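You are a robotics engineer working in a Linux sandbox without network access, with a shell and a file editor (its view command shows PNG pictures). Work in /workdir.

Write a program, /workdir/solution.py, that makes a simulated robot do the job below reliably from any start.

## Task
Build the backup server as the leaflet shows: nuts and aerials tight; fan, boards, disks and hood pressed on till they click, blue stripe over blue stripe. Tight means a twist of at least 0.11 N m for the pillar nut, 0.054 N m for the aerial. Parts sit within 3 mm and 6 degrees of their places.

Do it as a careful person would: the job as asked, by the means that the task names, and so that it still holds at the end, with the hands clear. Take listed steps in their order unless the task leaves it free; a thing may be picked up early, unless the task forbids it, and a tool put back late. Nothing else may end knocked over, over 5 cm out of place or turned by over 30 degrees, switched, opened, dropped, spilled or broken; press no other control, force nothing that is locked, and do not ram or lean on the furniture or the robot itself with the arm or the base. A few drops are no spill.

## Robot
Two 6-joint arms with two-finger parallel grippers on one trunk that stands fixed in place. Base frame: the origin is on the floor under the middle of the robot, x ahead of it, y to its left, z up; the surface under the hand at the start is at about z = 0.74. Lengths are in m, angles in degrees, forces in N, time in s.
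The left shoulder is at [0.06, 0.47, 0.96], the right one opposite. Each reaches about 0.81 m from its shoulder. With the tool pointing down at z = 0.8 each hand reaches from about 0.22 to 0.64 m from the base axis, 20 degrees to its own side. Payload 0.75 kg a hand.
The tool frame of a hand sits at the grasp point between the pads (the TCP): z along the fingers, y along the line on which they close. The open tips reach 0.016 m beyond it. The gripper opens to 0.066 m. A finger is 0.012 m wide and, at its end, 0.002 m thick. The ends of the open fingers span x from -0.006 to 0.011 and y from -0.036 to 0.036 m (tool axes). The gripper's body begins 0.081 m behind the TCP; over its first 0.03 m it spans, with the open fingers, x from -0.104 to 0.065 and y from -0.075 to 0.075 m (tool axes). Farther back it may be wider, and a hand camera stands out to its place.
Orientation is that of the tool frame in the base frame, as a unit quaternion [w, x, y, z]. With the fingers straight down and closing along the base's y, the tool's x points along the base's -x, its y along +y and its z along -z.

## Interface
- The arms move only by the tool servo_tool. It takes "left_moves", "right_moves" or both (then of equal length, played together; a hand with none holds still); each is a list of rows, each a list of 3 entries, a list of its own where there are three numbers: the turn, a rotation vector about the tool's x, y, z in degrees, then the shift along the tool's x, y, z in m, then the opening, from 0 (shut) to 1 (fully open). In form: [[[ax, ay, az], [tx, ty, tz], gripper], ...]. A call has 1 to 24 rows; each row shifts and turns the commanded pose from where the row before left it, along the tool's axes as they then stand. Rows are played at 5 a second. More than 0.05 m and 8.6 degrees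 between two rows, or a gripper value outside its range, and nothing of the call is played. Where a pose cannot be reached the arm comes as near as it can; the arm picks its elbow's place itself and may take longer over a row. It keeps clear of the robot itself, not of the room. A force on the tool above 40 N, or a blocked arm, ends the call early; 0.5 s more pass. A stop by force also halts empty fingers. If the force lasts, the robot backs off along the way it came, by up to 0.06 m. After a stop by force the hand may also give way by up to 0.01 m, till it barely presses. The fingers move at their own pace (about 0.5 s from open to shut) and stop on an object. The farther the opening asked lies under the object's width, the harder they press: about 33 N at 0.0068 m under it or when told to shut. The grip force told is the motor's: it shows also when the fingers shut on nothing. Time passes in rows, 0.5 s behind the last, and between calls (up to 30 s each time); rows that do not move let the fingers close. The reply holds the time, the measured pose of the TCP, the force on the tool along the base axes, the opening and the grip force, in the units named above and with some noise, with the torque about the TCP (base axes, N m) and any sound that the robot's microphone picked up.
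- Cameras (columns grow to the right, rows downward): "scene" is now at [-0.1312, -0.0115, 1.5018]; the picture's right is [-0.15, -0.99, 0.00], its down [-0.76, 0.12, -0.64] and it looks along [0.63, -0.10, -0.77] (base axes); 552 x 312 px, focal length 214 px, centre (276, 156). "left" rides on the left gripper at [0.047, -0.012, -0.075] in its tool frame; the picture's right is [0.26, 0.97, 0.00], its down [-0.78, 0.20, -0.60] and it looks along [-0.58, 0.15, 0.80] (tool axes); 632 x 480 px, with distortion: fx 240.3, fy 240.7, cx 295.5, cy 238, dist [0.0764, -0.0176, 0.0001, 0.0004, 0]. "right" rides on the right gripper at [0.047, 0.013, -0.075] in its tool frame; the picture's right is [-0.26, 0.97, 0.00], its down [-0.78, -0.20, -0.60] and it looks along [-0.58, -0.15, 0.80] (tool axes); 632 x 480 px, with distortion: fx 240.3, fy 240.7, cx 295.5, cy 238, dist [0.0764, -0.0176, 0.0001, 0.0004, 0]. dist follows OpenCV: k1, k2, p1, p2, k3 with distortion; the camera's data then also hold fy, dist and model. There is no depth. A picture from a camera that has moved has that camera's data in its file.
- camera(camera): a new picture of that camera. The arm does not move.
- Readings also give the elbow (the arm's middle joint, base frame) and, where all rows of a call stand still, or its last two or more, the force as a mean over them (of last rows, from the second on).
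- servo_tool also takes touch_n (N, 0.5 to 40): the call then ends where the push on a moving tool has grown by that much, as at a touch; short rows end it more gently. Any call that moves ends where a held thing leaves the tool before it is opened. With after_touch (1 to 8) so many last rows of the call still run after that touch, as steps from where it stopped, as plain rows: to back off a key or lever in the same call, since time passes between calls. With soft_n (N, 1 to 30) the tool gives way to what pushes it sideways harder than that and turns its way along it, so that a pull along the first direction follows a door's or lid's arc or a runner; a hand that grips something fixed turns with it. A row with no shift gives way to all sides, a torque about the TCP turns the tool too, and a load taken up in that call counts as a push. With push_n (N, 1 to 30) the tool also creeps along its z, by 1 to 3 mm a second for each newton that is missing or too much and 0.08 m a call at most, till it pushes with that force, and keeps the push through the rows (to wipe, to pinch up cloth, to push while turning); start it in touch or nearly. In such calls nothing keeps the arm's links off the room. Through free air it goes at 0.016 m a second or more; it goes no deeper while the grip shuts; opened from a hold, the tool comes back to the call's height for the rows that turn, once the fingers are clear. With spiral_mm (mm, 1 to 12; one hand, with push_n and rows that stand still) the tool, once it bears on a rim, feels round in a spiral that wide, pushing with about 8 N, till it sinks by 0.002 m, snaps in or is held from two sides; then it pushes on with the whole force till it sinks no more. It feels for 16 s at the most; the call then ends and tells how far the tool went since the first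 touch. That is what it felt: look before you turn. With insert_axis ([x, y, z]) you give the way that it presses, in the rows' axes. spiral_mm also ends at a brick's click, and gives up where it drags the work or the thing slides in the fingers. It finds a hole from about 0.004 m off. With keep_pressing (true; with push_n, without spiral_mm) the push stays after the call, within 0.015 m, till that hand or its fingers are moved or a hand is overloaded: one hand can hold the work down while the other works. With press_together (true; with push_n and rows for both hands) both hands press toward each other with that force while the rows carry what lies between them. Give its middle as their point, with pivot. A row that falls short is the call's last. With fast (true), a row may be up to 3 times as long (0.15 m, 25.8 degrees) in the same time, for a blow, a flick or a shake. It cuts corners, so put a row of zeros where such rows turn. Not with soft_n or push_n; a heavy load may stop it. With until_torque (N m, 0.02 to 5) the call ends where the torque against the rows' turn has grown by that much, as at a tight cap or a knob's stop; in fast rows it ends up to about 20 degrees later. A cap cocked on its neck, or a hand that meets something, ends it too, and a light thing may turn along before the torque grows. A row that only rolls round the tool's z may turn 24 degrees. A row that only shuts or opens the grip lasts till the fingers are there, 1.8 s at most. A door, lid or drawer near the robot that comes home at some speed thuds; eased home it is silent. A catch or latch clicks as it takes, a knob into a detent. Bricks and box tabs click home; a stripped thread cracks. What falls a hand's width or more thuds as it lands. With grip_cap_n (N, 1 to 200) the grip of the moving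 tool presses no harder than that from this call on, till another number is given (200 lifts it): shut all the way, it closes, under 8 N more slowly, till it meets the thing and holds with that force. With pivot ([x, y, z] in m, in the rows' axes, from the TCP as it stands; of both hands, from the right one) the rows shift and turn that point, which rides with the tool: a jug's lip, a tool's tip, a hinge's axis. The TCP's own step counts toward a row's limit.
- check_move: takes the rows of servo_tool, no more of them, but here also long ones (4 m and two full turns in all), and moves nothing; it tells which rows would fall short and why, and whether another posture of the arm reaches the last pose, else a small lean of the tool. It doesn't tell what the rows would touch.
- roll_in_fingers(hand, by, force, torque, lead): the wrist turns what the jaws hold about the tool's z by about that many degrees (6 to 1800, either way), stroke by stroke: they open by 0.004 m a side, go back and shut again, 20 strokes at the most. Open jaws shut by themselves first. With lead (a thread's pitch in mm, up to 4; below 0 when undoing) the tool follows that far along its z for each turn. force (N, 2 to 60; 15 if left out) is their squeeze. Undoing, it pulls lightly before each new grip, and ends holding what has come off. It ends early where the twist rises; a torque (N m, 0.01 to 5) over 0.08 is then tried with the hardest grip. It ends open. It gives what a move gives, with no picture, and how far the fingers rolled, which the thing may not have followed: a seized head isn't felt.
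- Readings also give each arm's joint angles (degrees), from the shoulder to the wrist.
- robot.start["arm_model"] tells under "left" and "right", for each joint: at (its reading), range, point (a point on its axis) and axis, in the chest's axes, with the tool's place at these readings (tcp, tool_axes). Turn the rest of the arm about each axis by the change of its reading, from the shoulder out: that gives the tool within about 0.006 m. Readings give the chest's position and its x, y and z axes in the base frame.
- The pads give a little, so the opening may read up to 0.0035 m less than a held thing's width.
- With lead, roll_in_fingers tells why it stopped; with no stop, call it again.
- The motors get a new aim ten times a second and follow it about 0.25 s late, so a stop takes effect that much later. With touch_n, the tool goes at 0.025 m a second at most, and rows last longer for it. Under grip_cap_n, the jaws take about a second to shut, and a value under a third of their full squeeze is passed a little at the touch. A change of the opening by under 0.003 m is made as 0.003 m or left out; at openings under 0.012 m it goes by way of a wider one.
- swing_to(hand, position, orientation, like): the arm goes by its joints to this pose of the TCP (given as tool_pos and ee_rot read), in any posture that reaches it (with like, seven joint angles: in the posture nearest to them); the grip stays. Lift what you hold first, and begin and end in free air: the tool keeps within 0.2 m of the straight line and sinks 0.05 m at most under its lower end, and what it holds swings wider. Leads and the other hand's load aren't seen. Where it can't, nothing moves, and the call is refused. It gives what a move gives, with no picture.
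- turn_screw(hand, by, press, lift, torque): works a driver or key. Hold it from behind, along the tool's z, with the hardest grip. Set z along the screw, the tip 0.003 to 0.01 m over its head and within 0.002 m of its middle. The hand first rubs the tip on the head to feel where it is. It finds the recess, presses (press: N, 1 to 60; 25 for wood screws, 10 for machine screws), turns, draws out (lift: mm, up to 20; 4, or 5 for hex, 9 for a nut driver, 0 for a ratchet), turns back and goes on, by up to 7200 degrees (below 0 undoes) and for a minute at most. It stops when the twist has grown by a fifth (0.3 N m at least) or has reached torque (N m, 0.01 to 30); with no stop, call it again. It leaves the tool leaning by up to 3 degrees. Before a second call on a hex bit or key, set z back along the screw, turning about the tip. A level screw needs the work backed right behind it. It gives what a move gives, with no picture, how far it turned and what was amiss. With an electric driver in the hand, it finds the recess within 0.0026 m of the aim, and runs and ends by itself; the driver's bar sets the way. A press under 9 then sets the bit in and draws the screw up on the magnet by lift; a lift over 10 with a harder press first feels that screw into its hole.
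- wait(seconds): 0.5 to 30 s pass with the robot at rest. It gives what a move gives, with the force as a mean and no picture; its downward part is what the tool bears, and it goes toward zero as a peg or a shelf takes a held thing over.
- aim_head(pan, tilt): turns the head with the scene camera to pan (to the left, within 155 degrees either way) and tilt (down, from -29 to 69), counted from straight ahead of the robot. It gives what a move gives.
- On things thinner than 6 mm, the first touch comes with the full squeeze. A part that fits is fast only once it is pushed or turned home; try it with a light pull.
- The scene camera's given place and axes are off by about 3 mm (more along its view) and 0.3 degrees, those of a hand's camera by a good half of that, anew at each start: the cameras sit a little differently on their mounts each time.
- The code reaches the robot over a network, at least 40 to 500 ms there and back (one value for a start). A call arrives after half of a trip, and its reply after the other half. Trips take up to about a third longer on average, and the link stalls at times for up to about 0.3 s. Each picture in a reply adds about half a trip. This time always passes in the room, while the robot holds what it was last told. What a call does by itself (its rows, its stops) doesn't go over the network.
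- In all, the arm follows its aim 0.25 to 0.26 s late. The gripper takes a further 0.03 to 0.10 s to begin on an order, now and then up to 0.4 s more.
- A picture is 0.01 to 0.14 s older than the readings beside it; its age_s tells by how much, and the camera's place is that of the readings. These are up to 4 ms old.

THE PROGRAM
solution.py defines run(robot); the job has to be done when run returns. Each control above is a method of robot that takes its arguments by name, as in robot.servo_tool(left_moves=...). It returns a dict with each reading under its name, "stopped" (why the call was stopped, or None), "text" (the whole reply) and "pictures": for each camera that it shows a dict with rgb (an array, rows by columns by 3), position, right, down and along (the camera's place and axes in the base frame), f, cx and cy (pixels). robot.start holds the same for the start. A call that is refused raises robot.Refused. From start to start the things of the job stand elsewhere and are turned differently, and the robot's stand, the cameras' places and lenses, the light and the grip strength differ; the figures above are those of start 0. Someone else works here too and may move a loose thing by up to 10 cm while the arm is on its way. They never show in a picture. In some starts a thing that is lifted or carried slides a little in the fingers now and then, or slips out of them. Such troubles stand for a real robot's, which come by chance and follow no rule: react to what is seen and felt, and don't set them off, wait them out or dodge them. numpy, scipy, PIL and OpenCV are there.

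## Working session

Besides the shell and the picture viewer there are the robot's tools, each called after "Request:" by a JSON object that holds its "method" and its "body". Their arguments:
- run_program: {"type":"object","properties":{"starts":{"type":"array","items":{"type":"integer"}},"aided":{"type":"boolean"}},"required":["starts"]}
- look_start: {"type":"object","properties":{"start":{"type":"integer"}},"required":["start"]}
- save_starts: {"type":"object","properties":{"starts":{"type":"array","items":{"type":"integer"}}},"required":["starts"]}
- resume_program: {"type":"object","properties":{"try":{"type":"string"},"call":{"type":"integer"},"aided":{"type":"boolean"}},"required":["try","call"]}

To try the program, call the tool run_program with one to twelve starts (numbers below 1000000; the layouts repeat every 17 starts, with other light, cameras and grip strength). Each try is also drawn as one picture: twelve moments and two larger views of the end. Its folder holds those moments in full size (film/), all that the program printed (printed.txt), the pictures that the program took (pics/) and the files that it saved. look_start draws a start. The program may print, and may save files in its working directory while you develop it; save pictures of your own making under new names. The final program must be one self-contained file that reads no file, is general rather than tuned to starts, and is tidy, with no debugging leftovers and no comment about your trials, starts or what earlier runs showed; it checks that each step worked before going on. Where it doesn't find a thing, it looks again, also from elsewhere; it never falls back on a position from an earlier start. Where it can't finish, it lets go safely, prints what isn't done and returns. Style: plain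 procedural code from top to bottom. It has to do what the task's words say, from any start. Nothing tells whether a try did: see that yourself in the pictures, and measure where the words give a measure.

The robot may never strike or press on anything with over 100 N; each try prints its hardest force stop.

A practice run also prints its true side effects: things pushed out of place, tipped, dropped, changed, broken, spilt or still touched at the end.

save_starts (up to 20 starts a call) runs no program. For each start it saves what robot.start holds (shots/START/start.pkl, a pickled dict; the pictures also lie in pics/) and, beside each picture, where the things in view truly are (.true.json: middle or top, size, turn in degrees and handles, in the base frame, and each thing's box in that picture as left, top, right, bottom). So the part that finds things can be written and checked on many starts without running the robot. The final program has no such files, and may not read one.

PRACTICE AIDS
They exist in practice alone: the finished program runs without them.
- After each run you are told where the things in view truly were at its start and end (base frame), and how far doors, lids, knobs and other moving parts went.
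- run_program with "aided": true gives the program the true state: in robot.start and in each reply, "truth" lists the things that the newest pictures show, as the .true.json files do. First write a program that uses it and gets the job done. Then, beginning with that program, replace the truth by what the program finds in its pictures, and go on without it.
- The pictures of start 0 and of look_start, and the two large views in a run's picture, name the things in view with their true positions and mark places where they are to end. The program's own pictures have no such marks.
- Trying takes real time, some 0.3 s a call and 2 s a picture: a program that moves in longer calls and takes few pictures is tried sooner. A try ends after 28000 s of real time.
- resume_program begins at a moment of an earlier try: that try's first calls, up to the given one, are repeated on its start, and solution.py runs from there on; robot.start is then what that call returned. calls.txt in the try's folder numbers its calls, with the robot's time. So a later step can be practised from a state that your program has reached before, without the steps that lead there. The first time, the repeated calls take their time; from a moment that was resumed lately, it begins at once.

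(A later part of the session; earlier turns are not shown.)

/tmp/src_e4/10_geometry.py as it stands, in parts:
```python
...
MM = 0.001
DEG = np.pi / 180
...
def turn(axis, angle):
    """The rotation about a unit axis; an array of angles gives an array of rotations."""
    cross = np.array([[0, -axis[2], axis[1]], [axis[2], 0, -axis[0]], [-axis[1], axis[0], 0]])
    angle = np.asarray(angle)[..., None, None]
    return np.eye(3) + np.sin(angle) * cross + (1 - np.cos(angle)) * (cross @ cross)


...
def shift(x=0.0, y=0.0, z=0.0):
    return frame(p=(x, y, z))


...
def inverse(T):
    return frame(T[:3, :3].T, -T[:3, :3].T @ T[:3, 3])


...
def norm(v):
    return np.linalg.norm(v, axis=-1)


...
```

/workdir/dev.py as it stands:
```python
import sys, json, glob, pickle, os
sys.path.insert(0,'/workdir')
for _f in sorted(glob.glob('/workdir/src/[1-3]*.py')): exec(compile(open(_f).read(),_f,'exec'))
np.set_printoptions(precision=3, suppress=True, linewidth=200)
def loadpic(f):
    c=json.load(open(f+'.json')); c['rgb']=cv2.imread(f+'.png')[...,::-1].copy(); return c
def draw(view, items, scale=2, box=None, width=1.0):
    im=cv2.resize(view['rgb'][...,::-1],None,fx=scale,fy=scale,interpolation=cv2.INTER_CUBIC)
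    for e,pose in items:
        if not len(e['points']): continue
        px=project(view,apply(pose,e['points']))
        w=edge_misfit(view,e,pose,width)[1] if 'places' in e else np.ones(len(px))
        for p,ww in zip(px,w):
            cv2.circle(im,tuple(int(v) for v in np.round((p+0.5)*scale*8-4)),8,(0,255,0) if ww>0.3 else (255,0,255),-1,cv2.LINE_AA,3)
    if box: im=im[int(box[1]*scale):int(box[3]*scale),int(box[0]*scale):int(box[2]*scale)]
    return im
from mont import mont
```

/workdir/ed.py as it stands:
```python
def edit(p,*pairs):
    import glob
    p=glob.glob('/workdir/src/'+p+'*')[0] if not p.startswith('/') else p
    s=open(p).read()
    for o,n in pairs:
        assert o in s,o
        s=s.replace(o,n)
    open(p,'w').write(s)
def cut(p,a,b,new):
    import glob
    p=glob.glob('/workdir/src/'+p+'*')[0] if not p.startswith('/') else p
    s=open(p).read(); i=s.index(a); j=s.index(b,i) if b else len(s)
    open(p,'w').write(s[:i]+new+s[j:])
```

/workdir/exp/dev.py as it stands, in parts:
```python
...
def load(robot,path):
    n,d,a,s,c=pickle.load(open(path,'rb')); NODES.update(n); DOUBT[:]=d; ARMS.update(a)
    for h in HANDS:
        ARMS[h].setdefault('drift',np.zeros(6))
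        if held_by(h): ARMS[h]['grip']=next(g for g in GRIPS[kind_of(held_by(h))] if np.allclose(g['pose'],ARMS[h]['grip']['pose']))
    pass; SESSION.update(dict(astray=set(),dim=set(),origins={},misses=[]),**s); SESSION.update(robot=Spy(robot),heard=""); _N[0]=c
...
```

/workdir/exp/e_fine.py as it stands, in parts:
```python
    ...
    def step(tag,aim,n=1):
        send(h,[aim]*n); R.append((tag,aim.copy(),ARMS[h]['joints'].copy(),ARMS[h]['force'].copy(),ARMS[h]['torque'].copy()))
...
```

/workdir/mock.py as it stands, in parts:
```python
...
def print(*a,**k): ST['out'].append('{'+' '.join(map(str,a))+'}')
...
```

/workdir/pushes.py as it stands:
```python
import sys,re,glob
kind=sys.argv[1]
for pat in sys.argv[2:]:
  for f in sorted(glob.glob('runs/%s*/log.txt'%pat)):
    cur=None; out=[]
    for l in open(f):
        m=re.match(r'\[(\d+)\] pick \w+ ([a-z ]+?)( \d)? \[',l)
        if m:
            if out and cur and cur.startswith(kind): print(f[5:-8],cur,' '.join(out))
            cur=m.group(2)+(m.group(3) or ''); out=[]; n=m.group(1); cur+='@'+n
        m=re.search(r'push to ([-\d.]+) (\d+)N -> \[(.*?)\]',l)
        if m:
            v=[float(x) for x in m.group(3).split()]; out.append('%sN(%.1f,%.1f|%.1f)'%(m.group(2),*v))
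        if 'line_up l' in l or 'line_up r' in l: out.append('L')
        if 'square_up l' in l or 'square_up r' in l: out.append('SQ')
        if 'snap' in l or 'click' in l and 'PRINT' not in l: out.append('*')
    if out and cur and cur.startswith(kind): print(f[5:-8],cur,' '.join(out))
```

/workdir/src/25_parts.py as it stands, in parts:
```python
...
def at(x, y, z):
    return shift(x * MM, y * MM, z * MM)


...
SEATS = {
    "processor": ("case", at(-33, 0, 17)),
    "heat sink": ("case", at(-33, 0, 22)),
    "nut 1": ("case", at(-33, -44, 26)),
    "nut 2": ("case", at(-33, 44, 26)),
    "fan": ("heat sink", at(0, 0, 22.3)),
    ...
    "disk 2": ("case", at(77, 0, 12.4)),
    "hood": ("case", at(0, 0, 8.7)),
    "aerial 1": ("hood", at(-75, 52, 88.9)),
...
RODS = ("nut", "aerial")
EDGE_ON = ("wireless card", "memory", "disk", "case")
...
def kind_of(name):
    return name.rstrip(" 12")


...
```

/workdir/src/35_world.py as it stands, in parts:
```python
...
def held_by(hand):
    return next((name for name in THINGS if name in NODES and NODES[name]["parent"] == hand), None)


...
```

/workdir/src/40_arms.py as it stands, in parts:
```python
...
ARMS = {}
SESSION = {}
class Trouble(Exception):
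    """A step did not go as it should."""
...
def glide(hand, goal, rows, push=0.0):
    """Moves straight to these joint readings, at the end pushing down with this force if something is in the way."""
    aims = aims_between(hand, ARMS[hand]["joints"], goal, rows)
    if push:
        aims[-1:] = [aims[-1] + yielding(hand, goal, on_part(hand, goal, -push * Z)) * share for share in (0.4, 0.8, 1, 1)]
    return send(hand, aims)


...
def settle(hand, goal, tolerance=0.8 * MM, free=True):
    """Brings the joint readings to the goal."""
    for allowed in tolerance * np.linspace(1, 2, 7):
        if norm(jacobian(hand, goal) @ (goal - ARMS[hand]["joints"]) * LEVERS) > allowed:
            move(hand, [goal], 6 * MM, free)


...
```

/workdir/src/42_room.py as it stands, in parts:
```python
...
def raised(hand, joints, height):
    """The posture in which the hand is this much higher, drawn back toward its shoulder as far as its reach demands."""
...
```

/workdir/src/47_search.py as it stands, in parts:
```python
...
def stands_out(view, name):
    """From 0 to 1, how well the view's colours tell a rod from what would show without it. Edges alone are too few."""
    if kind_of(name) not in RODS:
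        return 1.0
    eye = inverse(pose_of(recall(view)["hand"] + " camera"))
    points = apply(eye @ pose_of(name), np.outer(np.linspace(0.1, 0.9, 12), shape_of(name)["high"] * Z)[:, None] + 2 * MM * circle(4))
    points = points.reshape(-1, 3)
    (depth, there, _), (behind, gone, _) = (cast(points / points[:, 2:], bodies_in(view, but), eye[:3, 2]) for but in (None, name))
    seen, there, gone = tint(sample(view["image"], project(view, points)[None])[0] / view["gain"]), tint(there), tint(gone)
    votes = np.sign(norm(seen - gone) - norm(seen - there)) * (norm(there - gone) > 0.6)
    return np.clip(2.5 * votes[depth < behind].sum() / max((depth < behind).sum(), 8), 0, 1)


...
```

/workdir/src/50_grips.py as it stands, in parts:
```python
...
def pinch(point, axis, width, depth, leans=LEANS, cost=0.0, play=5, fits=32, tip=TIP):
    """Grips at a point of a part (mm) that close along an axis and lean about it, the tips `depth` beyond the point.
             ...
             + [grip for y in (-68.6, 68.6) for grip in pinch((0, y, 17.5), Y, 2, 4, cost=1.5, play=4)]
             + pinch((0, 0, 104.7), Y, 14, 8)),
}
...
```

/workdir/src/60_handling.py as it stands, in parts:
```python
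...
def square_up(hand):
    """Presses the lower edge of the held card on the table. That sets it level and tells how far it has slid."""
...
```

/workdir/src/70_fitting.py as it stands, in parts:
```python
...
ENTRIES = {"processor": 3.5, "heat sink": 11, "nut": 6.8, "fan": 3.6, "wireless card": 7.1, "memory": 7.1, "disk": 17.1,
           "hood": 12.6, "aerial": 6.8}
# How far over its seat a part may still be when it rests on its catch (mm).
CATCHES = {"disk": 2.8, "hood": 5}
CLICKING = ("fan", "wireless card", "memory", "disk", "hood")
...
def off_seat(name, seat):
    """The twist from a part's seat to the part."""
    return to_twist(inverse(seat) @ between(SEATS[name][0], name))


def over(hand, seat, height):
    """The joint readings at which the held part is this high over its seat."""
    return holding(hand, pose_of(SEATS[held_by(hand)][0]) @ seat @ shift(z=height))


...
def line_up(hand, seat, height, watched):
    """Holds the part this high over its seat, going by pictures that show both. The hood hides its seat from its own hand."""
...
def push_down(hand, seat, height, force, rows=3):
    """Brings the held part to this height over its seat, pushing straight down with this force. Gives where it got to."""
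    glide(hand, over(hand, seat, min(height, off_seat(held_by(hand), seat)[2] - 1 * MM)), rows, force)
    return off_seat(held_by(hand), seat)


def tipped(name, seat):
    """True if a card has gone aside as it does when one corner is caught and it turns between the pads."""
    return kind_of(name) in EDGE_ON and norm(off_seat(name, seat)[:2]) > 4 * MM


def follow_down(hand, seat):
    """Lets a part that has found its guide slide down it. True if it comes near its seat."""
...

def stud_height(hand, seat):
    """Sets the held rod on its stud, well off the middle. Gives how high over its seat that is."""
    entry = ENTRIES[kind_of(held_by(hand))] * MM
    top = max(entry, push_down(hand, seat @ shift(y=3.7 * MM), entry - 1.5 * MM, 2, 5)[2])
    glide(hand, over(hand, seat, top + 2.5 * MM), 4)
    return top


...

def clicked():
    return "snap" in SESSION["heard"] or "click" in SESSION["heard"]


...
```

```bash
cd /workdir && python3 pushes.py nut 054 055 050 | cut -c1-330; python3 pushes.py aerial 054 055 | cut -c1-400
```

```text
054_start68 nut 1@206 L 2N(-0.3,-0.3|5.6) 2N(-1.3,2.1|8.2) 2N(-0.2,0.1|5.3) 0N(-0.3,0.1|5.4)
054_start68 nut 2@355 L 2N(-1.8,-5.3|9.4) 2N(-0.7,-2.2|9.3) 2N(-1.5,-0.2|6.7) 0N(-1.4,-0.3|6.8)
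054_start69 nut 1@217 L 2N(1.8,4.3|8.6) 2N(1.2,1.2|8.3) 2N(-0.7,-0.0|5.5) 0N(-0.6,0.0|5.5)
054_start69 nut 2@350 L 2N(4.1,-1.8|6.7) 2N(0.6,-0.6|4.0) 0N(0.5,-0.4|4.0)
054_start70 nut 1@202 L 2N(2.4,-5.1|7.4) 2N(0.0,-0.3|4.5) 0N(0.1,-0.2|4.5)
054_start70 nut 2@305 L 2N(2.8,-2.0|5.9) 2N(0.0,0.9|3.3) 0N(0.0,0.9|3.3)
054_start71 nut 1@233 L 2N(-2.6,5.0|2.4) 2N(0.1,-1.2|5.2) 2N(1.3,1.6|8.1) 2N(0.2,0.6|8.0) L 2N(1.1,4.2|6.5) 2N(-0.7,-1.1|3.7) 0N(-0.7,-1.1|3.7)
054_start71 nut 2@351 L 2N(3.9,-0.8|5.9) 2N(1.9,-1.2|6.0) 2N(0.2,0.6|3.3) 0N(0.2,0.7|3.3)
054_start72 nut 1@159 L 2N(-0.7,-2.2|7.1) 2N(-0.1,-1.1|4.7) 0N(-0.1,-1.0|4.8)
054_start72 nut 2@288 L 2N(-0.9,-3.2|7.6) 2N(0.1,-0.0|5.0) 0N(0.1,0.0|4.9)
054_start78 nut 1@182 L 2N(-0.3,1.1|5.3) 2N(0.1,0.6|5.5) 2N(0.5,1.4|5.7) 2N(0.2,0.9|5.6) L 2N(-0.5,0.8|6.0) 2N(0.3,0.5|5.9) 2N(0.0,0.5|5.9) 2N(0.2,0.2|5.8) L 2N(1.5,2.1|6.9) 2N(1.5,0.1|7.5) 2N(-1.1,-2.5|7.7) 2N(1.7,0.5|5.3) 0N(1.6,0.5|5.4)
054_start78 nut 2@352 L 2N(0.2,2.5|7.9) 2N(-0.1,1.1|5.8) 0N(-0.2,1.0|5.8)
054_start79 nut 1@175 L 2N(1.4,5.1|7.3) 2N(0.5,0.0|4.6) 0N(0.4,0.1|4.6)
054_start80 nut 1@154 L 2N(2.2,-2.8|8.5) 2N(-0.6,-0.9|5.5) 0N(-0.7,-0.8|5.6)
054_start80 nut 2@298 L 2N(3.5,-3.0|6.6) 2N(-0.5,0.6|3.7) 0N(-0.6,0.6|4.1)
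050_start61 nut 1@282 L 2N(-0.3,-3.1|6.8) 2N(-0.0,-0.6|4.0) 0N(-0.1,-0.6|4.0)
050_start62 nut 1@157 L 2N(-1.0,4.3|7.3) 2N(0.2,0.8|4.7) 0N(0.3,0.8|4.6)
050_start62 nut 2@272 L 2N(-1.6,5.1|8.7) 2N(0.6,2.2|5.9) 0N(0.6,2.2|5.9)
050_start63 nut 1@144 L 2N(2.7,-3.2|7.8) 2N(0.2,-0.4|5.1) 0N(0.0,-0.2|5.2)
050_start63 nut 2@353 L 2N(0.4,-0.9|7.4) 2N(0.3,-1.2|7.2) 2N(0.2,-5.6|9.9) 2N(-0.9,-0.6|9.8) L 2N(0.6,-0.6|6.9) 2N(0.2,-1.2|6.7) 2N(0.5,-0.3|6.9) 2N(-0.1,-1.1|7.1) L 2N(1.5,-1.8|9.5) 2N(-0.9,0.3|9.5) 2N(-1.5,1.8|9.8) 2N(0.2,-1.0|6.8) 0N(0.2,-1.1|6.8)
050_start63 nut 2@416 L 2N(-2.5,-0.8|9.0) 2N(-0.2,-1.1|6.3) 0N(-0.2,-0.8|6.2)
050_start64 nut 1@136 L 2N(4.2,-2.7|7.4) 2N(-0.2,-0.0|4.5) 0N(-0.5,0.2|4.7)
050_start64 nut 2@283 L 2N(3.5,-0.5|7.1) 2N(0.0,-0.4|4.1) 0N(-0.0,-0.3|4.1)
050_start65 nut 1@187 L 2N(1.4,5.4|7.3) 2N(1.3,1.2|7.1) 2N(1.0,2.3|6.9) 2N(0.5,-0.5|4.4) 0N(0.3,-0.6|4.5)
050_start65 nut 2@289 L 2N(-0.5,2.9|8.5) 2N(0.1,2.2|8.6) 2N(0.2,-0.3|5.7) 0N(0.3,-0.3|5.6)
050_start66 nut 1@194 L 2N(-0.9,3.9|6.6) 2N(-1.4,-1.0|3.8) 0N(-1.5,-1.0|3.8)
050_start66 nut 2@285 L 2N(-0.9,-1.4|7.8) 2N(-0.2,-0.6|5.8) 2N(-0.6,0.3|6.1) 2N(1.5,-2.1|8.6) L 2N(-2.2,-0.8|8.2) 2N(-0.0,-0.3|8.2) 2N(0.3,-1.7|5.5) 0N(0.2,-1.6|5.5)
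050_start67 nut 1@181 L 2N(4.6,-2.2|8.4) 2N(-0.5,-1.7|5.7) 0N(-0.6,-1.5|5.6)
050_start67 nut 2@297 L 2N(-0.2,-1.2|5.9) 2N(0.1,-0.8|6.0) 2N(1.5,0.8|8.6) 2N(-0.1,-0.7|5.9) 0N(-0.2,-0.8|6.0)
054_start68 aerial 1@678 L 2N(-0.0,-4.5|8.9) 2N(0.2,-1.2|8.5) 2N(0.2,-0.4|8.6) 2N(0.1,0.3|8.8) L 2N(0.7,-3.8|8.7) 2N(-1.5,-0.0|5.0) 0N(-1.5,-0.2|5.0)
054_start68 aerial 2@759 L 2N(0.8,-3.1|10.8) 2N(-0.3,-2.0|11.0) 2N(-0.2,-1.1|10.9) 2N(0.3,0.1|11.0) L 2N(3.5,-1.5|4.9) 2N(0.1,0.6|5.1) 2N(0.2,1.9|5.0) 2N(-1.7,-0.1|1.7) 0N(-1.9,-1.6|1.3)
054_start69 aerial 1@649 L 2N(-1.2,3.6|6.9) 2N(-1.4,0.9|2.9) 0N(-1.4,0.8|3.1)
054_start69 aerial 2@737 L 2N(-0.1,-0.2|5.0) 2N(0.6,-0.7|4.8) 2N(1.1,0.2|4.9) 2N(1.2,-2.4|5.2) L 2N(-2.0,2.2|6.4) 2N(-0.4,0.7|6.2) 2N(-1.2,-1.6|6.4) 2N(1.5,1.4|6.3) L 2N(-1.0,-0.8|2.9) 2N(-0.1,-0.2|7.1) 2N(-0.6,-2.0|2.9) 0N(-0.6,-1.9|2.9)
054_start70 aerial 1@853 L 2N(-1.4,-0.3|9.2) 2N(0.6,-0.5|5.6) 0N(0.7,-0.5|5.6)
054_start70 aerial 2@945 L 2N(2.2,-1.0|4.9) 2N(2.2,0.2|4.0) 0N(2.2,0.5|3.9)
054_start71 aerial 1@710 L 2N(-0.7,3.3|7.6) 2N(0.8,-0.1|7.5) 2N(-2.3,-2.3|9.6) 2N(2.2,0.7|7.7) L 2N(-1.9,5.0|7.9) 2N(1.4,1.8|7.7) 2N(-3.4,-2.4|8.1) 2N(3.4,3.4|7.5) L 2N(-1.4,5.6|7.1) 2N(-0.2,-1.5|7.8) 2N(-0.0,-1.7|7.0) 2N(1.7,3.2|8.0) L 2N(-5.0,1.4|-0.2) 2N(-0.2,-1.3|10.9) 2N(2.6,0.0|7.6) 0N(3.9,2.0|7.8)
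054_start72 aerial 1@615 L 2N(3.9,2.7|5.7) 2N(0.8,-0.6|5.6) 2N(-0.8,0.8|4.1) 0N(0.2,0.8|5.5)
054_start72 aerial 1@687 L 2N(-0.3,2.3|8.0) 2N(-1.3,0.3|4.2) 0N(-1.4,0.4|4.2)
054_start72 aerial 2@805 L 2N(-2.9,-0.9|9.1) 2N(-0.6,-1.6|9.4) 2N(-1.6,-2.4|9.2) 2N(-0.3,-2.3|9.1) L 2N(-2.4,0.4|8.2) 2N(1.5,3.3|2.5) 0N(1.1,2.5|2.3)
054_start80 aerial 1@692 L 2N(-2.2,0.2|8.3) 2N(-0.2,-0.5|5.0) 0N(-0.3,-0.4|5.1)
054_start80 aerial 2@808 L 2N(-1.7,0.1|8.8) 2N(-0.1,-0.1|4.9) 0N(0.2,-0.1|5.0)
055_start69 aerial 1@148 L 2N(0.8,-0.7|8.7) 2N(-0.4,-0.4|5.3) 0N(-0.4,-0.4|5.3)
055_start69 aerial 2@216 L 2N(4.7,2.2|7.5) 2N(2.1,-0.3|7.5) 2N(-0.5,1.4|3.6) 0N(-0.5,1.5|3.6)
055_start71 aerial 1@181 L 2N(-0.0,-0.7|5.1) 2N(0.0,-0.5|5.2) 2N(0.5,-0.6|5.1) 2N(-0.2,-0.5|5.3) L 2N(1.1,-1.0|8.7) 2N(-0.2,-0.8|5.5) 0N(-0.3,-0.6|5.5)
055_start71 aerial 2@262 L 2N(-0.7,4.4|8.5) 2N(1.9,-0.7|8.5) 2N(-0.9,0.9|8.5) 2N(1.2,-0.1|8.6) L 2N(-1.0,4.3|8.0) 2N(0.4,0.0|8.1) 2N(-2.3,-1.3|6.5) 2N(3.0,-1.2|8.1) L 2N(-0.7,2.9|7.8) 2N(-3.0,-0.1|6.4) 2N(0.6,-2.3|7.9) 2N(2.7,0.1|8.0) L 2N(-1.3,3.9|7.8) 2N(-0.1,0.4|7.8) 2N(3.7,-1.6|7.6) 2N(-1.4,4.1|7.8)
055_start71 aerial 2@346 L 2N(-0.3,-1.4|5.5) 2N(-0.5,-0.7|5.7) 2N(-0.3,-0.5|5.6) 2N(-0.7,-0.3|5.6) L 2N(-0.5,-1.2|5.6) 2N(-0.2,-0.7|5.5) 2N(-0.1,-0.5|5.8) 2N(-0.5,-0.8|5.5) L 2N(-0.4,-1.4|5.5) 2N(-0.4,-0.8|5.5) 2N(-0.4,-0.6|7.1) 2N(-0.2,-0.4|5.5) L 2N(-0.4,-1.0|5.6) 2N(-0.3,0.2|6.1) 2N(-0.4,1.4|5.9) 2N(-0.1,0.6|5.6)
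055_start71 aerial 2@432 L 2N(-0.9,0.5|8.9) 2N(-0.5,-1.2|5.2) 0N(-0.6,-1.1|5.3)
055_start72 aerial 1@91 L 2N(-0.9,0.5|2.8) 2N(-0.5,0.3|2.8) 0N(-0.5,0.5|2.9)
055_start72 aerial 2@213 L 2N(3.4,-2.9|9.3) 2N(0.2,-0.6|5.5) 0N(0.1,-0.7|5.5)
055_start74 aerial 1@159 L 2N(-3.5,-1.5|6.8) 2N(0.2,1.0|5.9) 2N(-0.1,-1.2|2.2) 0N(0.1,-1.2|2.1)
055_start74 aerial 2@254 L 2N(-4.5,-0.5|7.6) 2N(0.3,-0.6|3.9) 0N(0.3,-0.6|4.0)
```

```bash
cd /workdir && for k in processor heat fan wireless memory disk hood; do python3 pushes.py $k 054 | cut -c1-360; done
```

```text
054_start68 processor@147 L 2N(-0.5,-0.2|-0.3) 5N(-1.0,-0.8|-0.3)
054_start69 processor@139 L 2N(-0.6,1.4|1.6) 5N(-0.9,0.7|0.3)
054_start70 processor@129 L 2N(-0.5,-0.1|0.9) 5N(-0.4,-0.0|0.9)
054_start71 processor@135 L 2N(0.4,0.0|0.8) 5N(0.4,-0.1|0.8)
054_start72 processor@80 L 2N(-0.8,-0.6|2.0) 5N(-0.8,-1.1|1.8)
054_start78 processor@105 L 2N(-0.2,1.3|-0.9) 5N(-0.1,1.7|-1.0)
054_start79 processor@103 L 2N(0.1,-0.0|-0.8) 5N(0.2,0.3|-0.9)
054_start80 processor@106 L 2N(-0.2,0.4|0.3) 5N(-0.2,-0.2|0.4)
054_start68 heat sink@172 L 0N(1.2,-0.5|5.2) 3N(1.1,-0.3|-0.7) 5N(0.7,0.2|-0.6)
054_start69 heat sink@165 L 0N(-0.4,0.2|7.7) 3N(-0.4,0.6|1.1) 5N(0.0,-0.4|-0.3)
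054_start70 heat sink@154 L 0N(-0.3,1.2|5.9) 3N(-0.3,1.5|-0.3) 5N(-0.2,1.5|-0.3)
054_start71 heat sink@158 L 0N(-0.3,0.5|8.1) 3N(-0.5,0.6|1.1) 5N(-0.5,0.8|-0.4)
054_start72 heat sink@107 L 0N(0.6,0.4|6.3) 3N(0.5,0.4|-0.3) 5N(0.3,0.2|-0.6)
054_start78 heat sink@131 L 0N(0.1,-1.1|7.9) 3N(-0.0,-0.1|-0.5) 5N(0.3,-1.7|-0.7)
054_start79 heat sink@129 L 0N(-0.1,-0.4|7.8) 3N(-0.8,-0.4|0.5) 5N(-0.3,0.5|-0.6)
054_start80 heat sink@131 L 0N(-0.7,0.9|7.0) 3N(-1.3,0.9|0.1) 5N(-0.7,0.2|-0.5)
054_start68 fan@461 L 2N(1.2,1.3|0.6) 9N(0.6,1.8|0.1) * 14N(0.7,1.7|-1.0)
054_start69 fan@448 L 2N(0.0,-0.2|0.9) 9N(0.1,-0.3|0.9) 14N(0.3,-0.5|0.7) * 19N(0.6,-0.2|-0.2)
054_start70 fan@406 L 2N(-0.2,-0.6|1.1) 9N(-0.2,-0.5|1.1) 14N(-0.4,-0.4|0.8) 19N(-0.2,-0.7|1.0) * 24N(-0.2,-0.7|0.0)
054_start71 fan@460 L 2N(0.4,-0.4|1.2) 9N(0.3,-0.4|1.2) 14N(0.4,-0.4|1.1) * 19N(0.2,-0.7|-0.1)
054_start72 fan@404 L 2N(-0.1,-0.9|1.0) 9N(-0.2,-1.0|1.0) * 14N(0.1,-0.7|-0.2)
054_start78 fan@456 L 2N(-0.1,-0.9|0.8) 9N(-0.0,-1.0|0.8) 14N(-0.1,-1.0|0.6) * 19N(0.4,-0.9|-0.3)
054_start80 fan@415 L 2N(0.1,0.1|2.0) 9N(-0.0,-0.0|1.8) 14N(0.0,0.2|1.7) * 19N(0.6,-0.1|0.7)
054_start68 wireless card@494 L 2N(-1.0,0.5|6.7) 2N(1.1,0.2|4.4) 3N(0.8,0.5|3.4) 3N(1.0,0.4|2.8) 3N(1.0,0.5|1.5) * 9N(0.9,0.5|-1.2)
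054_start69 wireless card@473 L 2N(0.4,-0.3|4.9) 3N(0.4,-0.5|3.1) 3N(0.5,-0.4|2.3) * 9N(0.5,-0.4|-1.1)
054_start70 wireless card@433 L 2N(1.0,0.1|4.4) 3N(1.0,0.1|2.1) * 9N(1.0,0.3|-1.4)
054_start71 wireless card@492 L 2N(0.8,0.1|5.3) 3N(1.2,-0.1|3.3) 3N(1.1,-0.1|3.1) 3N(1.1,-0.1|2.8) 5N(1.2,-0.2|2.9) * 8N(0.9,-0.2|-0.1)
054_start72 wireless card@430 L 2N(-0.3,-0.8|4.6) 3N(-0.2,-1.0|3.8) 3N(-0.1,-0.7|1.3) * 9N(-0.1,-0.9|-1.3)
054_start78 wireless card@510 L 2N(-1.0,-0.2|4.0) 3N(-1.1,-0.4|3.0) 3N(-1.1,-0.3|1.0) * 9N(-1.1,-0.2|-1.5)
054_start80 wireless card@438 L 2N(-0.0,0.4|4.1) 3N(0.1,0.1|3.2) 3N(0.0,0.1|2.8) 3N(0.1,-0.1|2.8) * 9N(-0.1,0.4|-1.0)
054_start68 memory 1@527 L 2N(0.6,0.2|3.7) 3N(0.4,0.3|2.4) 9N(0.4,0.4|2.2) * 14N(0.3,0.4|-1.9)
054_start68 memory 2@555 L 2N(0.3,0.3|4.7) 3N(0.2,0.7|4.3) 3N(0.5,0.4|3.5) 3N(0.3,0.5|3.5) 5N(0.2,0.4|3.2) 8N(0.3,0.7|2.4) 9N(0.3,0.7|2.2) * 14N(0.5,0.7|-1.3)
054_start69 memory 1@499 L 2N(0.6,-0.7|4.9) 3N(0.6,-0.3|3.2) 3N(0.7,-0.4|2.6) 9N(0.7,-0.5|1.7) * 14N(0.5,-0.1|-2.0)
054_start69 memory 2@525 L 2N(0.4,-1.3|3.9) 3N(0.7,-1.6|3.6) 3N(0.6,-1.4|3.5) 3N(0.7,-1.4|2.9) 5N(0.5,-1.4|2.1) 9N(0.7,-1.5|1.7) * 14N(0.5,-1.4|-1.9)
054_start70 memory 1@460 L 2N(0.2,-1.3|5.5) 3N(0.8,-0.8|4.4) 3N(0.7,-0.2|2.8) 3N(0.8,-0.1|2.8) 9N(0.8,0.3|1.7) 14N(0.8,0.3|1.7) 19N(0.7,0.4|1.6) 24N(0.7,0.3|1.6) 29N(0.4,0.1|0.4) 33N(0.5,0.1|0.2) SQ * L L 2N(-0.7,0.7|2.3) 9N(-3.9,3.3|-4.3) SQ L 2N(0.1,0.4|5.0) 3N(0.4,0.7|3.2) 3N(0.4,0.6|2.8) 3N(-0.1,0.7|2.3) * 9N(-0.1,0.8|-0.4)
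054_start70 memory 2@635 L 2N(-0.1,0.2|5.0) 3N(0.4,0.2|3.5) 3N(0.2,0.1|2.7) 9N(0.2,0.2|2.4) * 14N(-0.2,-0.0|-1.2)
054_start71 memory 1@525 L 2N(0.3,0.5|3.8) 3N(0.6,0.4|2.9) 3N(0.4,0.4|1.8) 9N(0.5,0.4|1.7) * 14N(0.5,0.4|-2.2)
054_start71 memory 2@553 L 2N(0.2,-0.4|4.8) 3N(0.5,-0.5|4.4) 3N(0.5,-0.5|4.3) 3N(0.4,-0.3|3.6) 5N(0.4,-0.4|3.5) 8N(0.4,-0.4|3.1) 9N(0.5,-0.3|2.0) * 14N(0.4,-0.4|-1.0)
054_start72 memory 1@459 L 2N(-0.1,-0.9|4.4) 3N(0.1,-1.1|3.2) 3N(-0.3,-0.8|2.3) 9N(-0.2,-0.8|1.9) * 14N(-0.1,-1.0|-1.7)
054_start72 memory 2@487 L 2N(-0.2,-1.4|5.6) 3N(-0.4,-1.3|4.4) 3N(-0.5,-1.5|3.2) 3N(-0.6,-1.6|3.1) 5N(-0.3,-1.4|2.5) 9N(-0.4,-1.5|2.2) * 14N(-0.3,-1.4|-0.9)
054_start80 memory 1@468 L 2N(-0.3,0.1|4.3) 3N(-0.1,-0.0|3.4) 3N(-0.4,-0.2|2.5) 9N(-0.5,-0.2|1.5) * 14N(-0.2,-0.0|-2.2)
054_start80 memory 2@495 L 2N(-0.4,0.2|4.3) 3N(-0.4,0.2|3.8) 3N(-0.4,0.2|2.8) 3N(-0.3,0.2|2.8) 9N(-0.5,0.2|1.9) * 14N(-0.6,0.3|-1.6)
054_start68 disk 1@586 L 0N(0.2,0.8|13.7) 3N(0.5,0.7|6.7) 3N(0.7,1.2|0.2) 9N(0.4,1.6|-0.0) * 14N(0.5,1.6|-1.0)
054_start68 disk 2@613 L 0N(-0.5,-0.1|15.5) 3N(0.8,0.6|9.1) 3N(0.7,0.2|1.7) 9N(0.3,0.9|-0.1) * 14N(0.6,1.2|-1.0)
054_start69 disk 1@554 L 0N(0.3,-0.5|13.2) 3N(-0.1,-0.2|4.8) 3N(0.4,-0.3|-0.8) 9N(0.7,-0.9|-0.7) * 14N(0.6,-0.3|-2.0)
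054_start69 disk 2@581 L 0N(0.4,0.1|12.6) 3N(0.3,0.5|4.6) 3N(0.8,-0.1|0.1) 9N(1.0,-0.5|-0.3) 14N(1.2,-0.8|-0.5) * 19N(1.1,-1.2|-1.6)
054_start70 disk 1@661 L 0N(-0.2,0.1|14.7) 3N(0.6,2.1|12.5) 3N(0.6,4.2|10.3) SQ L 0N(0.9,-0.4|14.1) 3N(0.7,0.4|6.4) 3N(0.7,-0.2|0.4) 9N(1.3,-0.4|0.4) * 14N(0.5,-0.1|-0.6)
054_start70 disk 2@718 L 0N(0.4,0.8|14.6) 3N(0.8,1.3|13.9) 0N(0.1,-2.0|13.7) 3N(0.6,0.2|10.8) 3N(1.1,-0.2|10.2) 0N(0.2,0.6|13.9) 3N(0.2,0.6|9.6) 3N(0.8,2.8|6.5) 3N(0.9,2.9|6.4) SQ L 0N(1.3,-0.5|15.1) 3N(2.0,-0.2|14.8) 0N(0.5,1.6|15.3) 3N(1.0,0.9|7.7) 3N(0.3,1.0|0.4) 9N(1.5,0.5|0.0) * 14N(0.9,0.4|-0.9)
054_start71 disk 1@585 L 0N(0.5,-0.6|14.7) 3N(1.3,-0.2|14.2) 0N(-0.3,0.3|14.0) 3N(0.5,5.1|8.5) SQ L 0N(0.1,0.4|11.8) 3N(0.3,0.2|3.4) 3N(0.9,-0.1|-0.0) 9N(0.8,-0.3|-0.1) * 14N(0.2,-0.0|-1.3)
054_start71 disk 2@641 L 0N(-0.2,-1.2|15.9) 0N(-0.9,-0.7|15.3) 3N(-0.3,0.7|7.6) 3N(-0.2,0.2|1.0) 9N(-0.4,0.3|-0.4) * 14N(0.2,0.9|-1.5)
054_start72 disk 1@516 L 0N(-0.4,-0.1|13.4) 3N(-0.7,0.4|6.3) 3N(-0.5,-0.2|-0.5) 9N(-0.5,-0.7|-0.9) * 14N(-0.3,-0.1|-1.8)
054_start72 disk 2@543 L 0N(-0.0,-0.1|14.4) 3N(-0.2,-0.8|8.8) 3N(-0.0,-0.6|2.8) 3N(0.1,-0.8|0.1) 9N(-0.0,-0.9|-0.1) * 14N(0.1,-0.7|-1.2)
054_start80 disk 1@565 L 0N(-1.6,2.4|10.3) 3N(-0.8,2.3|7.0) 3N(-1.2,2.5|-0.5) 9N(-1.3,2.4|-3.1) 14N(-0.9,2.4|-4.9) 19N(-0.8,2.1|-4.8) * 24N(-0.1,1.2|-6.4)
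054_start80 disk 2@593 L 0N(-0.6,0.9|11.4) 3N(-1.1,0.9|3.0) 3N(-0.3,0.4|0.2) 9N(-0.2,0.1|-0.2) * 14N(-0.5,0.9|-1.1)
054_start68 hood@640 L 0N(-0.4,0.7|7.2) 3N(-0.9,-0.3|1.9) 9N(-0.9,-0.4|1.7) 14N(-1.0,-0.4|1.7) 19N(-1.0,-0.4|1.6) * 24N(-1.1,0.3|0.6)
054_start69 hood@610 L 0N(-1.3,-0.1|6.8) 3N(-0.3,0.4|1.9) 9N(-0.3,0.4|1.7) 14N(-0.3,0.2|1.7) 19N(-0.5,0.5|1.6) 24N(-1.4,-0.1|1.6) * 29N(-0.5,0.9|0.5)
054_start70 hood@814 L 0N(-0.0,0.5|10.7) 3N(-0.8,0.8|3.4) 9N(-0.4,0.8|1.9) 14N(-0.6,0.5|1.9) * 19N(-0.7,0.7|1.1)
054_start71 hood@671 L 0N(-0.2,-0.3|7.6) 3N(0.1,-0.0|1.8) 9N(0.2,0.6|1.9) 14N(-0.8,0.2|1.6) 19N(-0.7,0.3|1.3) 24N(-2.2,0.0|1.6) * 29N(-1.0,1.0|0.4)
054_start72 hood@573 L 0N(-1.0,-1.6|6.4) 3N(0.8,-2.6|2.2) 9N(0.0,-2.3|2.2) 14N(-1.3,-1.7|2.2) 19N(-0.7,-1.8|2.0) * 24N(-1.0,-2.8|1.5)
054_start80 hood@651 L 0N(0.9,-0.3|10.6) 3N(0.4,0.5|3.1) 9N(0.5,-1.0|2.1) 14N(0.4,-0.8|1.9) 19N(0.2,-0.9|1.6) * 24N(-0.7,-0.6|0.6)
```

```bash
cd /workdir && grep -h "BUILT hood\|BUILT aerial" runs/054*/log.txt | cut -c1-170; python3 - <<'E'
import json,glob
f=glob.glob('shots/0/**/*.true.json',recursive=True)+glob.glob('shots/0/*.true.json')
print(f[:3])
for t in json.load(open(f[0])) if isinstance(json.load(open(f[0])),list) else json.load(open(f[0]))['things']:
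    if 'hood' in t['name'] or 'case' in t['name'] or 'aerial' in t['name']: print(t)
E
```

```text
[678] BUILT hood True calls 38 real 59 true [0.312, 0.016, 0.802] yaw 168.0 tilt 0 est-true [-3. -1. -1.]
[759] BUILT aerial 1 True calls 81 real 113 true [0.372, -0.055, 0.882] yaw -146.0 tilt 0 est-true [-2.  1. -1.]
[841] BUILT aerial 2 True calls 82 real 119 true [0.224, -0.026, 0.882] yaw -130.0 tilt 0 est-true [-2. -1. -3.]
[649] BUILT hood True calls 39 real 56 true [0.366, 0.058, 0.802] yaw 1.0 tilt 0 est-true [ 3.  1. -1.]
[737] BUILT aerial 1 True calls 88 real 120 true [0.289, 0.123, 0.882] yaw -10.0 tilt 0 est-true [ 3. -1. -2.]
[865] BUILT aerial 2 True calls 128 real 173 true [0.439, 0.117, 0.882] yaw -13.0 tilt 0 est-true [ 2.  0. -1.]
[853] BUILT hood True calls 66 real 87 true [0.409, 0.203, 0.802] yaw 4.0 tilt 0 est-true [ 2.  1. -1.]
[945] BUILT aerial 1 True calls 92 real 115 true [0.331, 0.251, 0.882] yaw -81.0 tilt 0 est-true [ 1. -0. -2.]
[1035] BUILT aerial 2 True calls 90 real 121 true [0.482, 0.261, 0.882] yaw 135.0 tilt 0 est-true [ 1.  1. -1.]
[710] BUILT hood True calls 39 real 53 true [0.368, 0.075, 0.802] yaw 1.0 tilt 0 est-true [-0.  2. -1.]
[615] BUILT hood True calls 42 real 66 true [0.392, 0.169, 0.802] yaw 77.0 tilt 0 est-true [ 2.  2. -1.]
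[780] BUILT aerial 1 True calls 165 real 209 true [0.318, 0.114, 0.882] yaw -21.0 tilt 0 est-true [ 4.  1. -1.]
[692] BUILT hood True calls 68 real 106 true [0.444, 0.149, 0.802] yaw 29.0 tilt 0 est-true [-4.  4. -1.]
[808] BUILT aerial 1 True calls 116 real 153 true [0.343, 0.169, 0.882] yaw -137.0 tilt 0 est-true [-4.  5. -3.]
[899] BUILT aerial 2 True calls 91 real 131 true [0.476, 0.234, 0.882] yaw -31.0 tilt 0 est-true [-5.  3. -1.]
['shots/0/pics/000_scene.true.json', 'shots/0/pics/000_right.true.json', 'shots/0/pics/000_left.true.json']
{'name': 'server case', 'centre': [0.513, -0.009, 0.757], 'size': [0.197, 0.147, 0.033], 'yaw': -96.0, 'tilt': 0, 'foot_top_z': [0.74, 0.773], 'box': [231, 140, 276, 168]}
{'name': 'server hood', 'centre': [0.461, -0.218, 0.792], 'size': [0.197, 0.147, 0.104], 'yaw': -2.0, 'tilt': 0, 'foot_top_z': [0.74, 0.844], 'box': [282, 129, 325, 178]}
{'name': 'aerial', 'centre': [0.312, -0.234, 0.796], 'size': [0.014, 0.014, 0.085], 'yaw': -91.0, 'tilt': 0, 'foot_top_z': [0.754, 0.839], 'box': [311, 171, 317, 185]}
{'name': 'aerial', 'centre': [0.311, -0.279, 0.796], 'size': [0.014, 0.014, 0.085], 'yaw': -91.0, 'tilt': 0, 'foot_top_z': [0.754, 0.839], 'box': [322, 170, 329, 184]}
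```

```bash
cd /workdir && cat > /tmp/e1.py <<'E'
from ed import *
edit('25_', ('"hood": ("case", at(0, 0, 8.7)),','"hood": ("case", at(0, 0, 10.4)),'))
edit('50_', ('pinch((0, 0, 104.7), Y, 14, 8)','pinch((0, 0, 106.4), Y, 14, 8)'))
edit('47_', ('''    votes = np.sign(norm(seen - gone) - norm(seen - there)) * (norm(there - gone) > 0.6)
''','''    shares = ((seen - gone) * (there - gone)).sum(1) / np.maximum(norm(there - gone), 0.1) ** 2
    votes = np.sign(shares - (0.25 if kind_of(name) == "nut" else 0.5)) * (norm(there - gone) > 0.6)
'''))
edit('70_', ('"hood": 12.6, "aerial": 6.8}','"hood": 10.9, "aerial": 6.8}'),('"hood": 5}','"hood": 3.3}'))
cut('70_','def stud_height','def clicked','''def hover(hand, seat, height):
    """Lifts the held part straight up to this height, and only then brings it over this seat."""
    name = held_by(hand)
    if off_seat(name, seat)[2] < height - 1 * MM:
        glide(hand, raised(hand, ARMS[hand]["joints"], height - off_seat(name, seat)[2]), 4)
    settle(hand, over(hand, seat, height), 0.8 * MM, kind_of(name) not in EDGE_ON)


def trial_seat(hand, seat, lap, attempt):
    """Where a part is tried: first at its seat, then a card to and fro along its slot and anything else round about."""
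    if kind_of(held_by(hand)) in EDGE_ON:
        way = np.cross(ARMS[hand]["grip"]["pads"][:3, 1], Z) * (-1) ** (lap + attempt)
    else:
        way = turn(Z, (attempt * 120 + lap * 60) * DEG) @ X
    return seat @ shift(*way * (1.6 + 0.45 * lap) * MM * (attempt > 0))


def feel_for_stud(hand, seat, lap):
    """Sets the held rod on its stud well off the middle, then tries places till it sinks by a step. Gives the seat as felt, or None."""
    entry, aside = ENTRIES[kind_of(held_by(hand))] * MM, seat @ shift(*turn(Z, 2.4 * lap) @ Y * 3.4 * MM)
    hover(hand, aside, entry + 5 * MM)
    top, drift = max(entry, push_down(hand, aside, entry - 1.5 * MM, 2, 5)[2]), np.zeros(3)
    for attempt in range(4):
        aim = trial_seat(hand, seat, lap, attempt)
        hover(hand, aim @ shift(*-drift), top + 2.5 * MM)
        off = push_down(hand, aim @ shift(*-drift), top - 3.5 * MM, 2, 5)[:3] - drift
        if off[2] < top - 0.9 * MM:
            off[2] = push_down(hand, aim @ shift(*off[:2]), top - 5.5 * MM, 2)[2]
        if 2 * MM < top - off[2] < 4.8 * MM:
            return aim @ shift(*off[:2], top - entry)
        top, drift = max(top, off[2]), drift + 0.4 * np.clip(off, -3 * MM, 3 * MM) * (1, 1, 0)
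    hover(hand, seat, top + 4 * MM)
    return None


def feel_for_guide(hand, seat, lap):
    """Touches the held part down lightly, each time a little elsewhere, till it slides in. Gives the seat as felt, or None."""
    name = held_by(hand)
    entry, drift = ENTRIES[kind_of(name)] * MM, np.zeros(3)
    for attempt in range(3):
        aim = trial_seat(hand, seat, lap, attempt)
        if attempt:
            hover(hand, aim @ shift(*-drift), max(entry, off[2]) + 2.5 * MM)
        off = push_down(hand, aim @ shift(*-drift), entry - 3.5 * MM, 2 * (entry < 10 * MM), 5)[:3] - drift
        felt, aside = aim @ shift(*off[:2]), norm(off_seat(name, seat)[:2])
        if off[2] < entry - 1.3 * MM and (name != "fan" or aside < 2 * MM) and follow_down(hand, felt):
            return felt
        if tipped(name, felt) or off_seat(name, seat)[2] < entry - 7 * MM:
            break
        drift += 0.4 * np.clip(off, -3 * MM, 3 * MM) * (1, 1, 0)
    hover(hand, seat, max(entry, off[2]) + 2.5 * MM)
    if kind_of(name) in EDGE_ON:
        square_up(hand)
    return None


def enter(hand, seat, again):
    """Brings the held part into what guides it to its seat. Gives the seat as it was felt."""
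    name = held_by(hand)
    SESSION["heard"], is_rod = "", kind_of(name) in RODS
    for lap in range(4):
        line_up(hand, seat, (ENTRIES[kind_of(name)] + (5 if is_rod else 3)) * MM, lap > 0 or again)
        felt = (feel_for_stud if is_rod else feel_for_guide)(hand, seat, lap)
        if felt is not None:
            return felt
    raise Trouble("the " + name + " does not go in")


''')
E
PYTHONPATH=. python3 /tmp/e1.py; grep -n "def shift" -A3 src/10_geometry.py; python3 t13.py 2>&1 | head -20; cat exp/e_aer.py; cat build.py
```

```text
29:def shift(x=0.0, y=0.0, z=0.0):
30-    return frame(p=(x, y, z))
31-
32-
case True
hood True
card holder True
peg holder True
fan True
heat sink True
nut 1 True
[341.8 -86.2 745.9]
place [ 359. -291.  740.]
    0.748 135 share 0.66 n 23 out 1.00 [ 373.5 -302.3  752.7] 95.46170055260995
    0.74 135 share 0.65 n 24 out 1.00 [ 373.7 -305.3  743.1] 81.70687043118295
    0.74 -45 share 0.38 n 23 out 1.00 [ 350.  -282.2  757.7] 98.14865005340162
    0.748 135 share 0.69 n 28 out 1.00 [ 372.8 -303.6  748.5] 85.81627986088941
    0.74 135 share 0.68 n 29 out 1.00 [ 373.9 -303.3  751.7] 103.88160615121406
    0.74 -45 share 0.35 n 30 out 1.00 [ 348.6 -277.6  747.5] 87.4706272222288
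place [617.   3. 740.]
    0.756 75 share 0.48 n 15 out 0.21 [613.7 -16.2 763.9] 100.47006236322713
    0.756 75 share 0.43 n 17 out 0.21 [614.2 -16.4 764.3] 100.47418012131988
    0.756 -105 share 0.50 n 16 out 0.00 [621.   21.3 761.1] 91.77609949218296
place [ 377. -309.  740.]
def run(robot):
    try:
        wake_arms(robot); first_survey()
        if work_costs(pose_of('case')[None],['hood','aerial 1','aerial 2'])[0]>3: bring_case(['hood','aerial 1','aerial 2'])
        for n in ('hood','aerial 1','aerial 2'): build_in(n)
        withdraw()
    except (RuntimeError,Trouble) as e: _print('ABORT',e)
MAXSET[0]=4
import sys,glob
parts=[open(f).read() for f in sorted(glob.glob('/workdir/src/*.py'))]
for f in sys.argv[1:]: parts.append('\n\n'+open(f).read())
open('/workdir/solution.py','w').write(''.join(parts))
compile(''.join(parts),'solution.py','exec')
```

```bash
cd /workdir && (timeout 500 python3 mock.py 3 2>&1 | tail -5) ; python3 build.py exp/dev.py exp/fitlog.py
```

```text
3 heat:l0 v fan:r0 v nut :l-67 v case:l0@-79 ->0.53,0.06,23 case:l-24@45 ->0.35,0.09,93 proc:l-8 heat:l0 nut :l0 {Setback with the nut 1: the nut 1 does not go in} v nut :l0 {Setback with the nut 1: the nut 1 does not go in} v nut :l0 {Setback with the nut 1: the nut 1 does not go in} v nut :l0 {Setback with the nut 1: the nut 1 does not go in} v nut :l0 {Setback with the nut 1: the nut 1 does not go in} v nut :l0 {Setback with the nut 1: the nut 1 does not go in} v nut :l0 {Setback with the nut 1: the nut 1 does not go in} v nut :l0 {Setback with the nut 1: the nut 1 does not go in} v nut :l0 {Setback with the nut 1: the nut 1 does not go in} v nut :l0 {Setback with the nut 1: the nut 1 does not go in} v {Not done: nut 1, nut 2, fan, wireless card, memory 1, memory 2, disk 1, disk 2, hood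, aerial 1, aerial 2} | calls 1691 rows 10210 est 3395s cpu 169
```

```bash
cd /workdir && cat mock.py
```

```text
exec(open('/workdir/dev.py').read())
for _f in sorted(glob.glob('/workdir/src/[4-9]*.py')): exec(compile(open(_f).read(),_f,'exec'))
import time, copy
exec(open('t_plan.py').read().split("def picture")[1].split("def simulate")[0].join(["def picture",""]))
GRIP0={k:[g['cost'] for g in v] for k,v in GRIPS.items()}
ST={}
def lead(h,j,w): return np.zeros(6)
def yielding(h,j,w): ST['force']=-w[2]; return np.zeros(6)
def hold_still(h): pass
def aim_anew(h,a): ST['calls']+=1
def ctx():
    import inspect
    return '/'.join(f.function for f in inspect.stack()[2:7][::-1] if f.function not in('send','move','glide','g'))
def play(hand,rows,aim):
    ST['calls']+=(len(rows)+23)//24; ST['rows']+=len(rows); a=ARMS[hand]; T=tool_pose(hand,a['aim']); P=[]
    for r in rows: T=T@from_twist(np.r_[r[1],np.array(r[0])*DEG]); P.append(T)
    Q=joints_for(hand,np.array(P)); Q[:,5]=np.clip(Q[:,5],-3.2,3.2); room=joint_room(Q).min()
    if room<-3*DEG: ST['warn'].append('limit %.0f j%d %s %s'%(room/DEG,np.minimum(Q-JOINT_LOW,JOINT_HIGH-Q).min(0).argmin()+1,ST['name'],ctx()))
    if a['opening']>0: a['width']=a['opening']*FULL_WIDTH
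    c=ctx(); free=any(w in c for w in('travel','park'))
    gap=clearance(true_poses(hand,Q),moving_balls(hand) if free else hand_balls(a['width']),[hand]+([ST.get('pick')] if a['opening']==0 and not held_by(hand) else []))
    if gap.min()<-1.5*MM and not(free and gap[0]<0): ST['warn'].append('gap %.1f %s %s'%(gap.min()/MM,ST['name'],c))
    a['aim']=aim; a['joints']=aim.copy(); stand_at(hand,a['joints'])
    if ST.pop('force',0)>13: SESSION['heard']='snap'
def close_on(h,n,g): ST['pick']=n; ARMS[h]['width']=g['width']-1.2*MM; set_width(h,0); ST['grips']+=1
def look(h,*n): ST['calls']+=1; ST['looks']+=1
def look_round(*a): pass
def notice(*a,**k): return None
def twist_on(h): return 0.06*np.sign(ARMS[h]['joints'][5]+2.6) if ST['grips']<8 else 0.25*np.sign(ARMS[h]['joints'][5]+2.6)*(ARMS[h]['opening']==0)
def first_survey(): pass
def wake_arms(r): pass
def print(*a,**k): ST['out'].append('{'+' '.join(map(str,a))+'}')
_pick,_put,_slide,_fit,_enter=pick,put,draw_case,fit,enter
def pick(h,n,s,g):
    ST['out'].append('%s:%s%d%s'%(n[:4],h[0],g['lean'],'@%d'%(g['pads'][0,3]*1000) if n=='case' else '')); _pick(h,n,s,g)
def put(h,T): ST['ex'].append((held_by(h),T,(255,0,255))); ST['out'].append('v'); _put(h,T)
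def draw_case(p):
    r=_slide(p); T=pose_of('case'); ST['ex'].append(('case',T,(0,160,0))); ST['out'].append('->%.2f,%.2f,%d'%(*T[:2,3],heading(T)/DEG)); return r
_mr=make_room
def make_room(n): ST['out'].append('ROOM%.1f'%picking_costs(n)[1].min()); _mr(n); ST['out'].append('>%.1f'%picking_costs(n)[1].min())
def fit(n): ST['name']=n; _fit(n)
def enter(h,s,*a):
    ST['grips']=0; r=_enter(h,s,*a)
    if WATCH and kind_of(held_by(h)) in EDGE_ON: square_up(h); line_up(h,s,0.02,True)
    return r
_side=side_view
def side_view(h):
    r=_side(h)
    if r is None: ST['out'].append('NOWATCH')
    return r
WATCH=os.environ.get('WATCH')
class R: Refused=KeyboardInterrupt
def loadw(s):
    n,d,S=pickle.load(open(f'/tmp/world{s}.pkl','rb')); NODES.clear(); NODES.update(n); DOUBT[:]=d; SESSION.update(S,robot=R,heard='',astray=set(),dim=set(),origins={},misses=[])
    for k,v in GRIPS.items():
        for g,c in zip(v,GRIP0[k]): g['cost']=c
    for h in HANDS:
        q=joints_for(h,frame(DOWN,(0.28,SHOULDERS[h][1],1.04))); ARMS[h]=dict(opening=1.0,load=0.0,slack=np.zeros((2,6)),drift=np.zeros(6),joints=q,aim=q,width=0.066); stand_at(h,q)
def simulate(s):
    loadw(s); base=pickle.dumps(NODES); ST.update(calls=0,rows=0,looks=0,warn=[],out=[],ex=[],name='',grips=0); t0=time.time()
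    run(R)
    sys.stdout.write('%d %s | calls %d rows %d est %.0fs cpu %.0f\n'%(s,' '.join(ST['out']).replace('wire:l0 memo:l0 memo:l0 disk:l0 disk:l0','cards').replace('{The server is built.}','OK'),ST['calls'],ST['rows'],ST['calls']*0.8+ST['rows']*0.2,time.time()-t0))
    for w in list(dict.fromkeys(ST['warn']))[:6]: sys.stdout.write('      '+w+'\n')
    sys.stdout.flush(); NODES.clear(); NODES.update(pickle.loads(base)); return picture(ST['ex'],str(s))
if __name__=='__main__':
    for s in map(int,sys.argv[1:]): cv2.imwrite(f'/tmp/plan{s}.png',simulate(s))
```

```bash
cd /workdir && python3 - <<'E'
s=open('mock.py').read()
s=s.replace("_side=side_view","""_pd=push_down
def push_down(h,seat,height,force,*a):
    n=held_by(h)
    if kind_of(n) in RODS:
        aside=norm((inverse(SEATS[n][1])@seat)[:2,3]); height=max(height,(6.9 if aside>1.5*MM else 3.9)*MM)
    return _pd(h,seat,height,force,*a)
_side=side_view""")
open('mock.py','w').write(s)
E
(timeout 500 python3 mock.py 3 2>&1 | tail -5) & (timeout 500 python3 mock.py 8 2>&1 | tail -5); wait
```

```text
3 heat:l0 v fan:r0 v nut :l-67 v case:l0@-79 ->0.53,0.06,23 case:l-24@45 ->0.35,0.09,93 proc:l-8 heat:l0 nut :l0 nut :r-82 v nut :r-44 v nut :r0 fan:r-8 cards hood:r-24 aeri:r0 aeri:r-30 aeri:l0 OK | calls 846 rows 4508 est 1578s cpu 82
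8 fan:l0 v case:l0@-79 ->0.44,0.10,28 proc:l0 heat:l0 nut :r-82 v nut :l-52 v nut :l0 nut :l-52 v nut :l0 fan:l0 cards hood:r-40 aeri:l-20 aeri:l0 aeri:l-30 aeri:l0 OK | calls 792 rows 4068 est 1447s cpu 90
```

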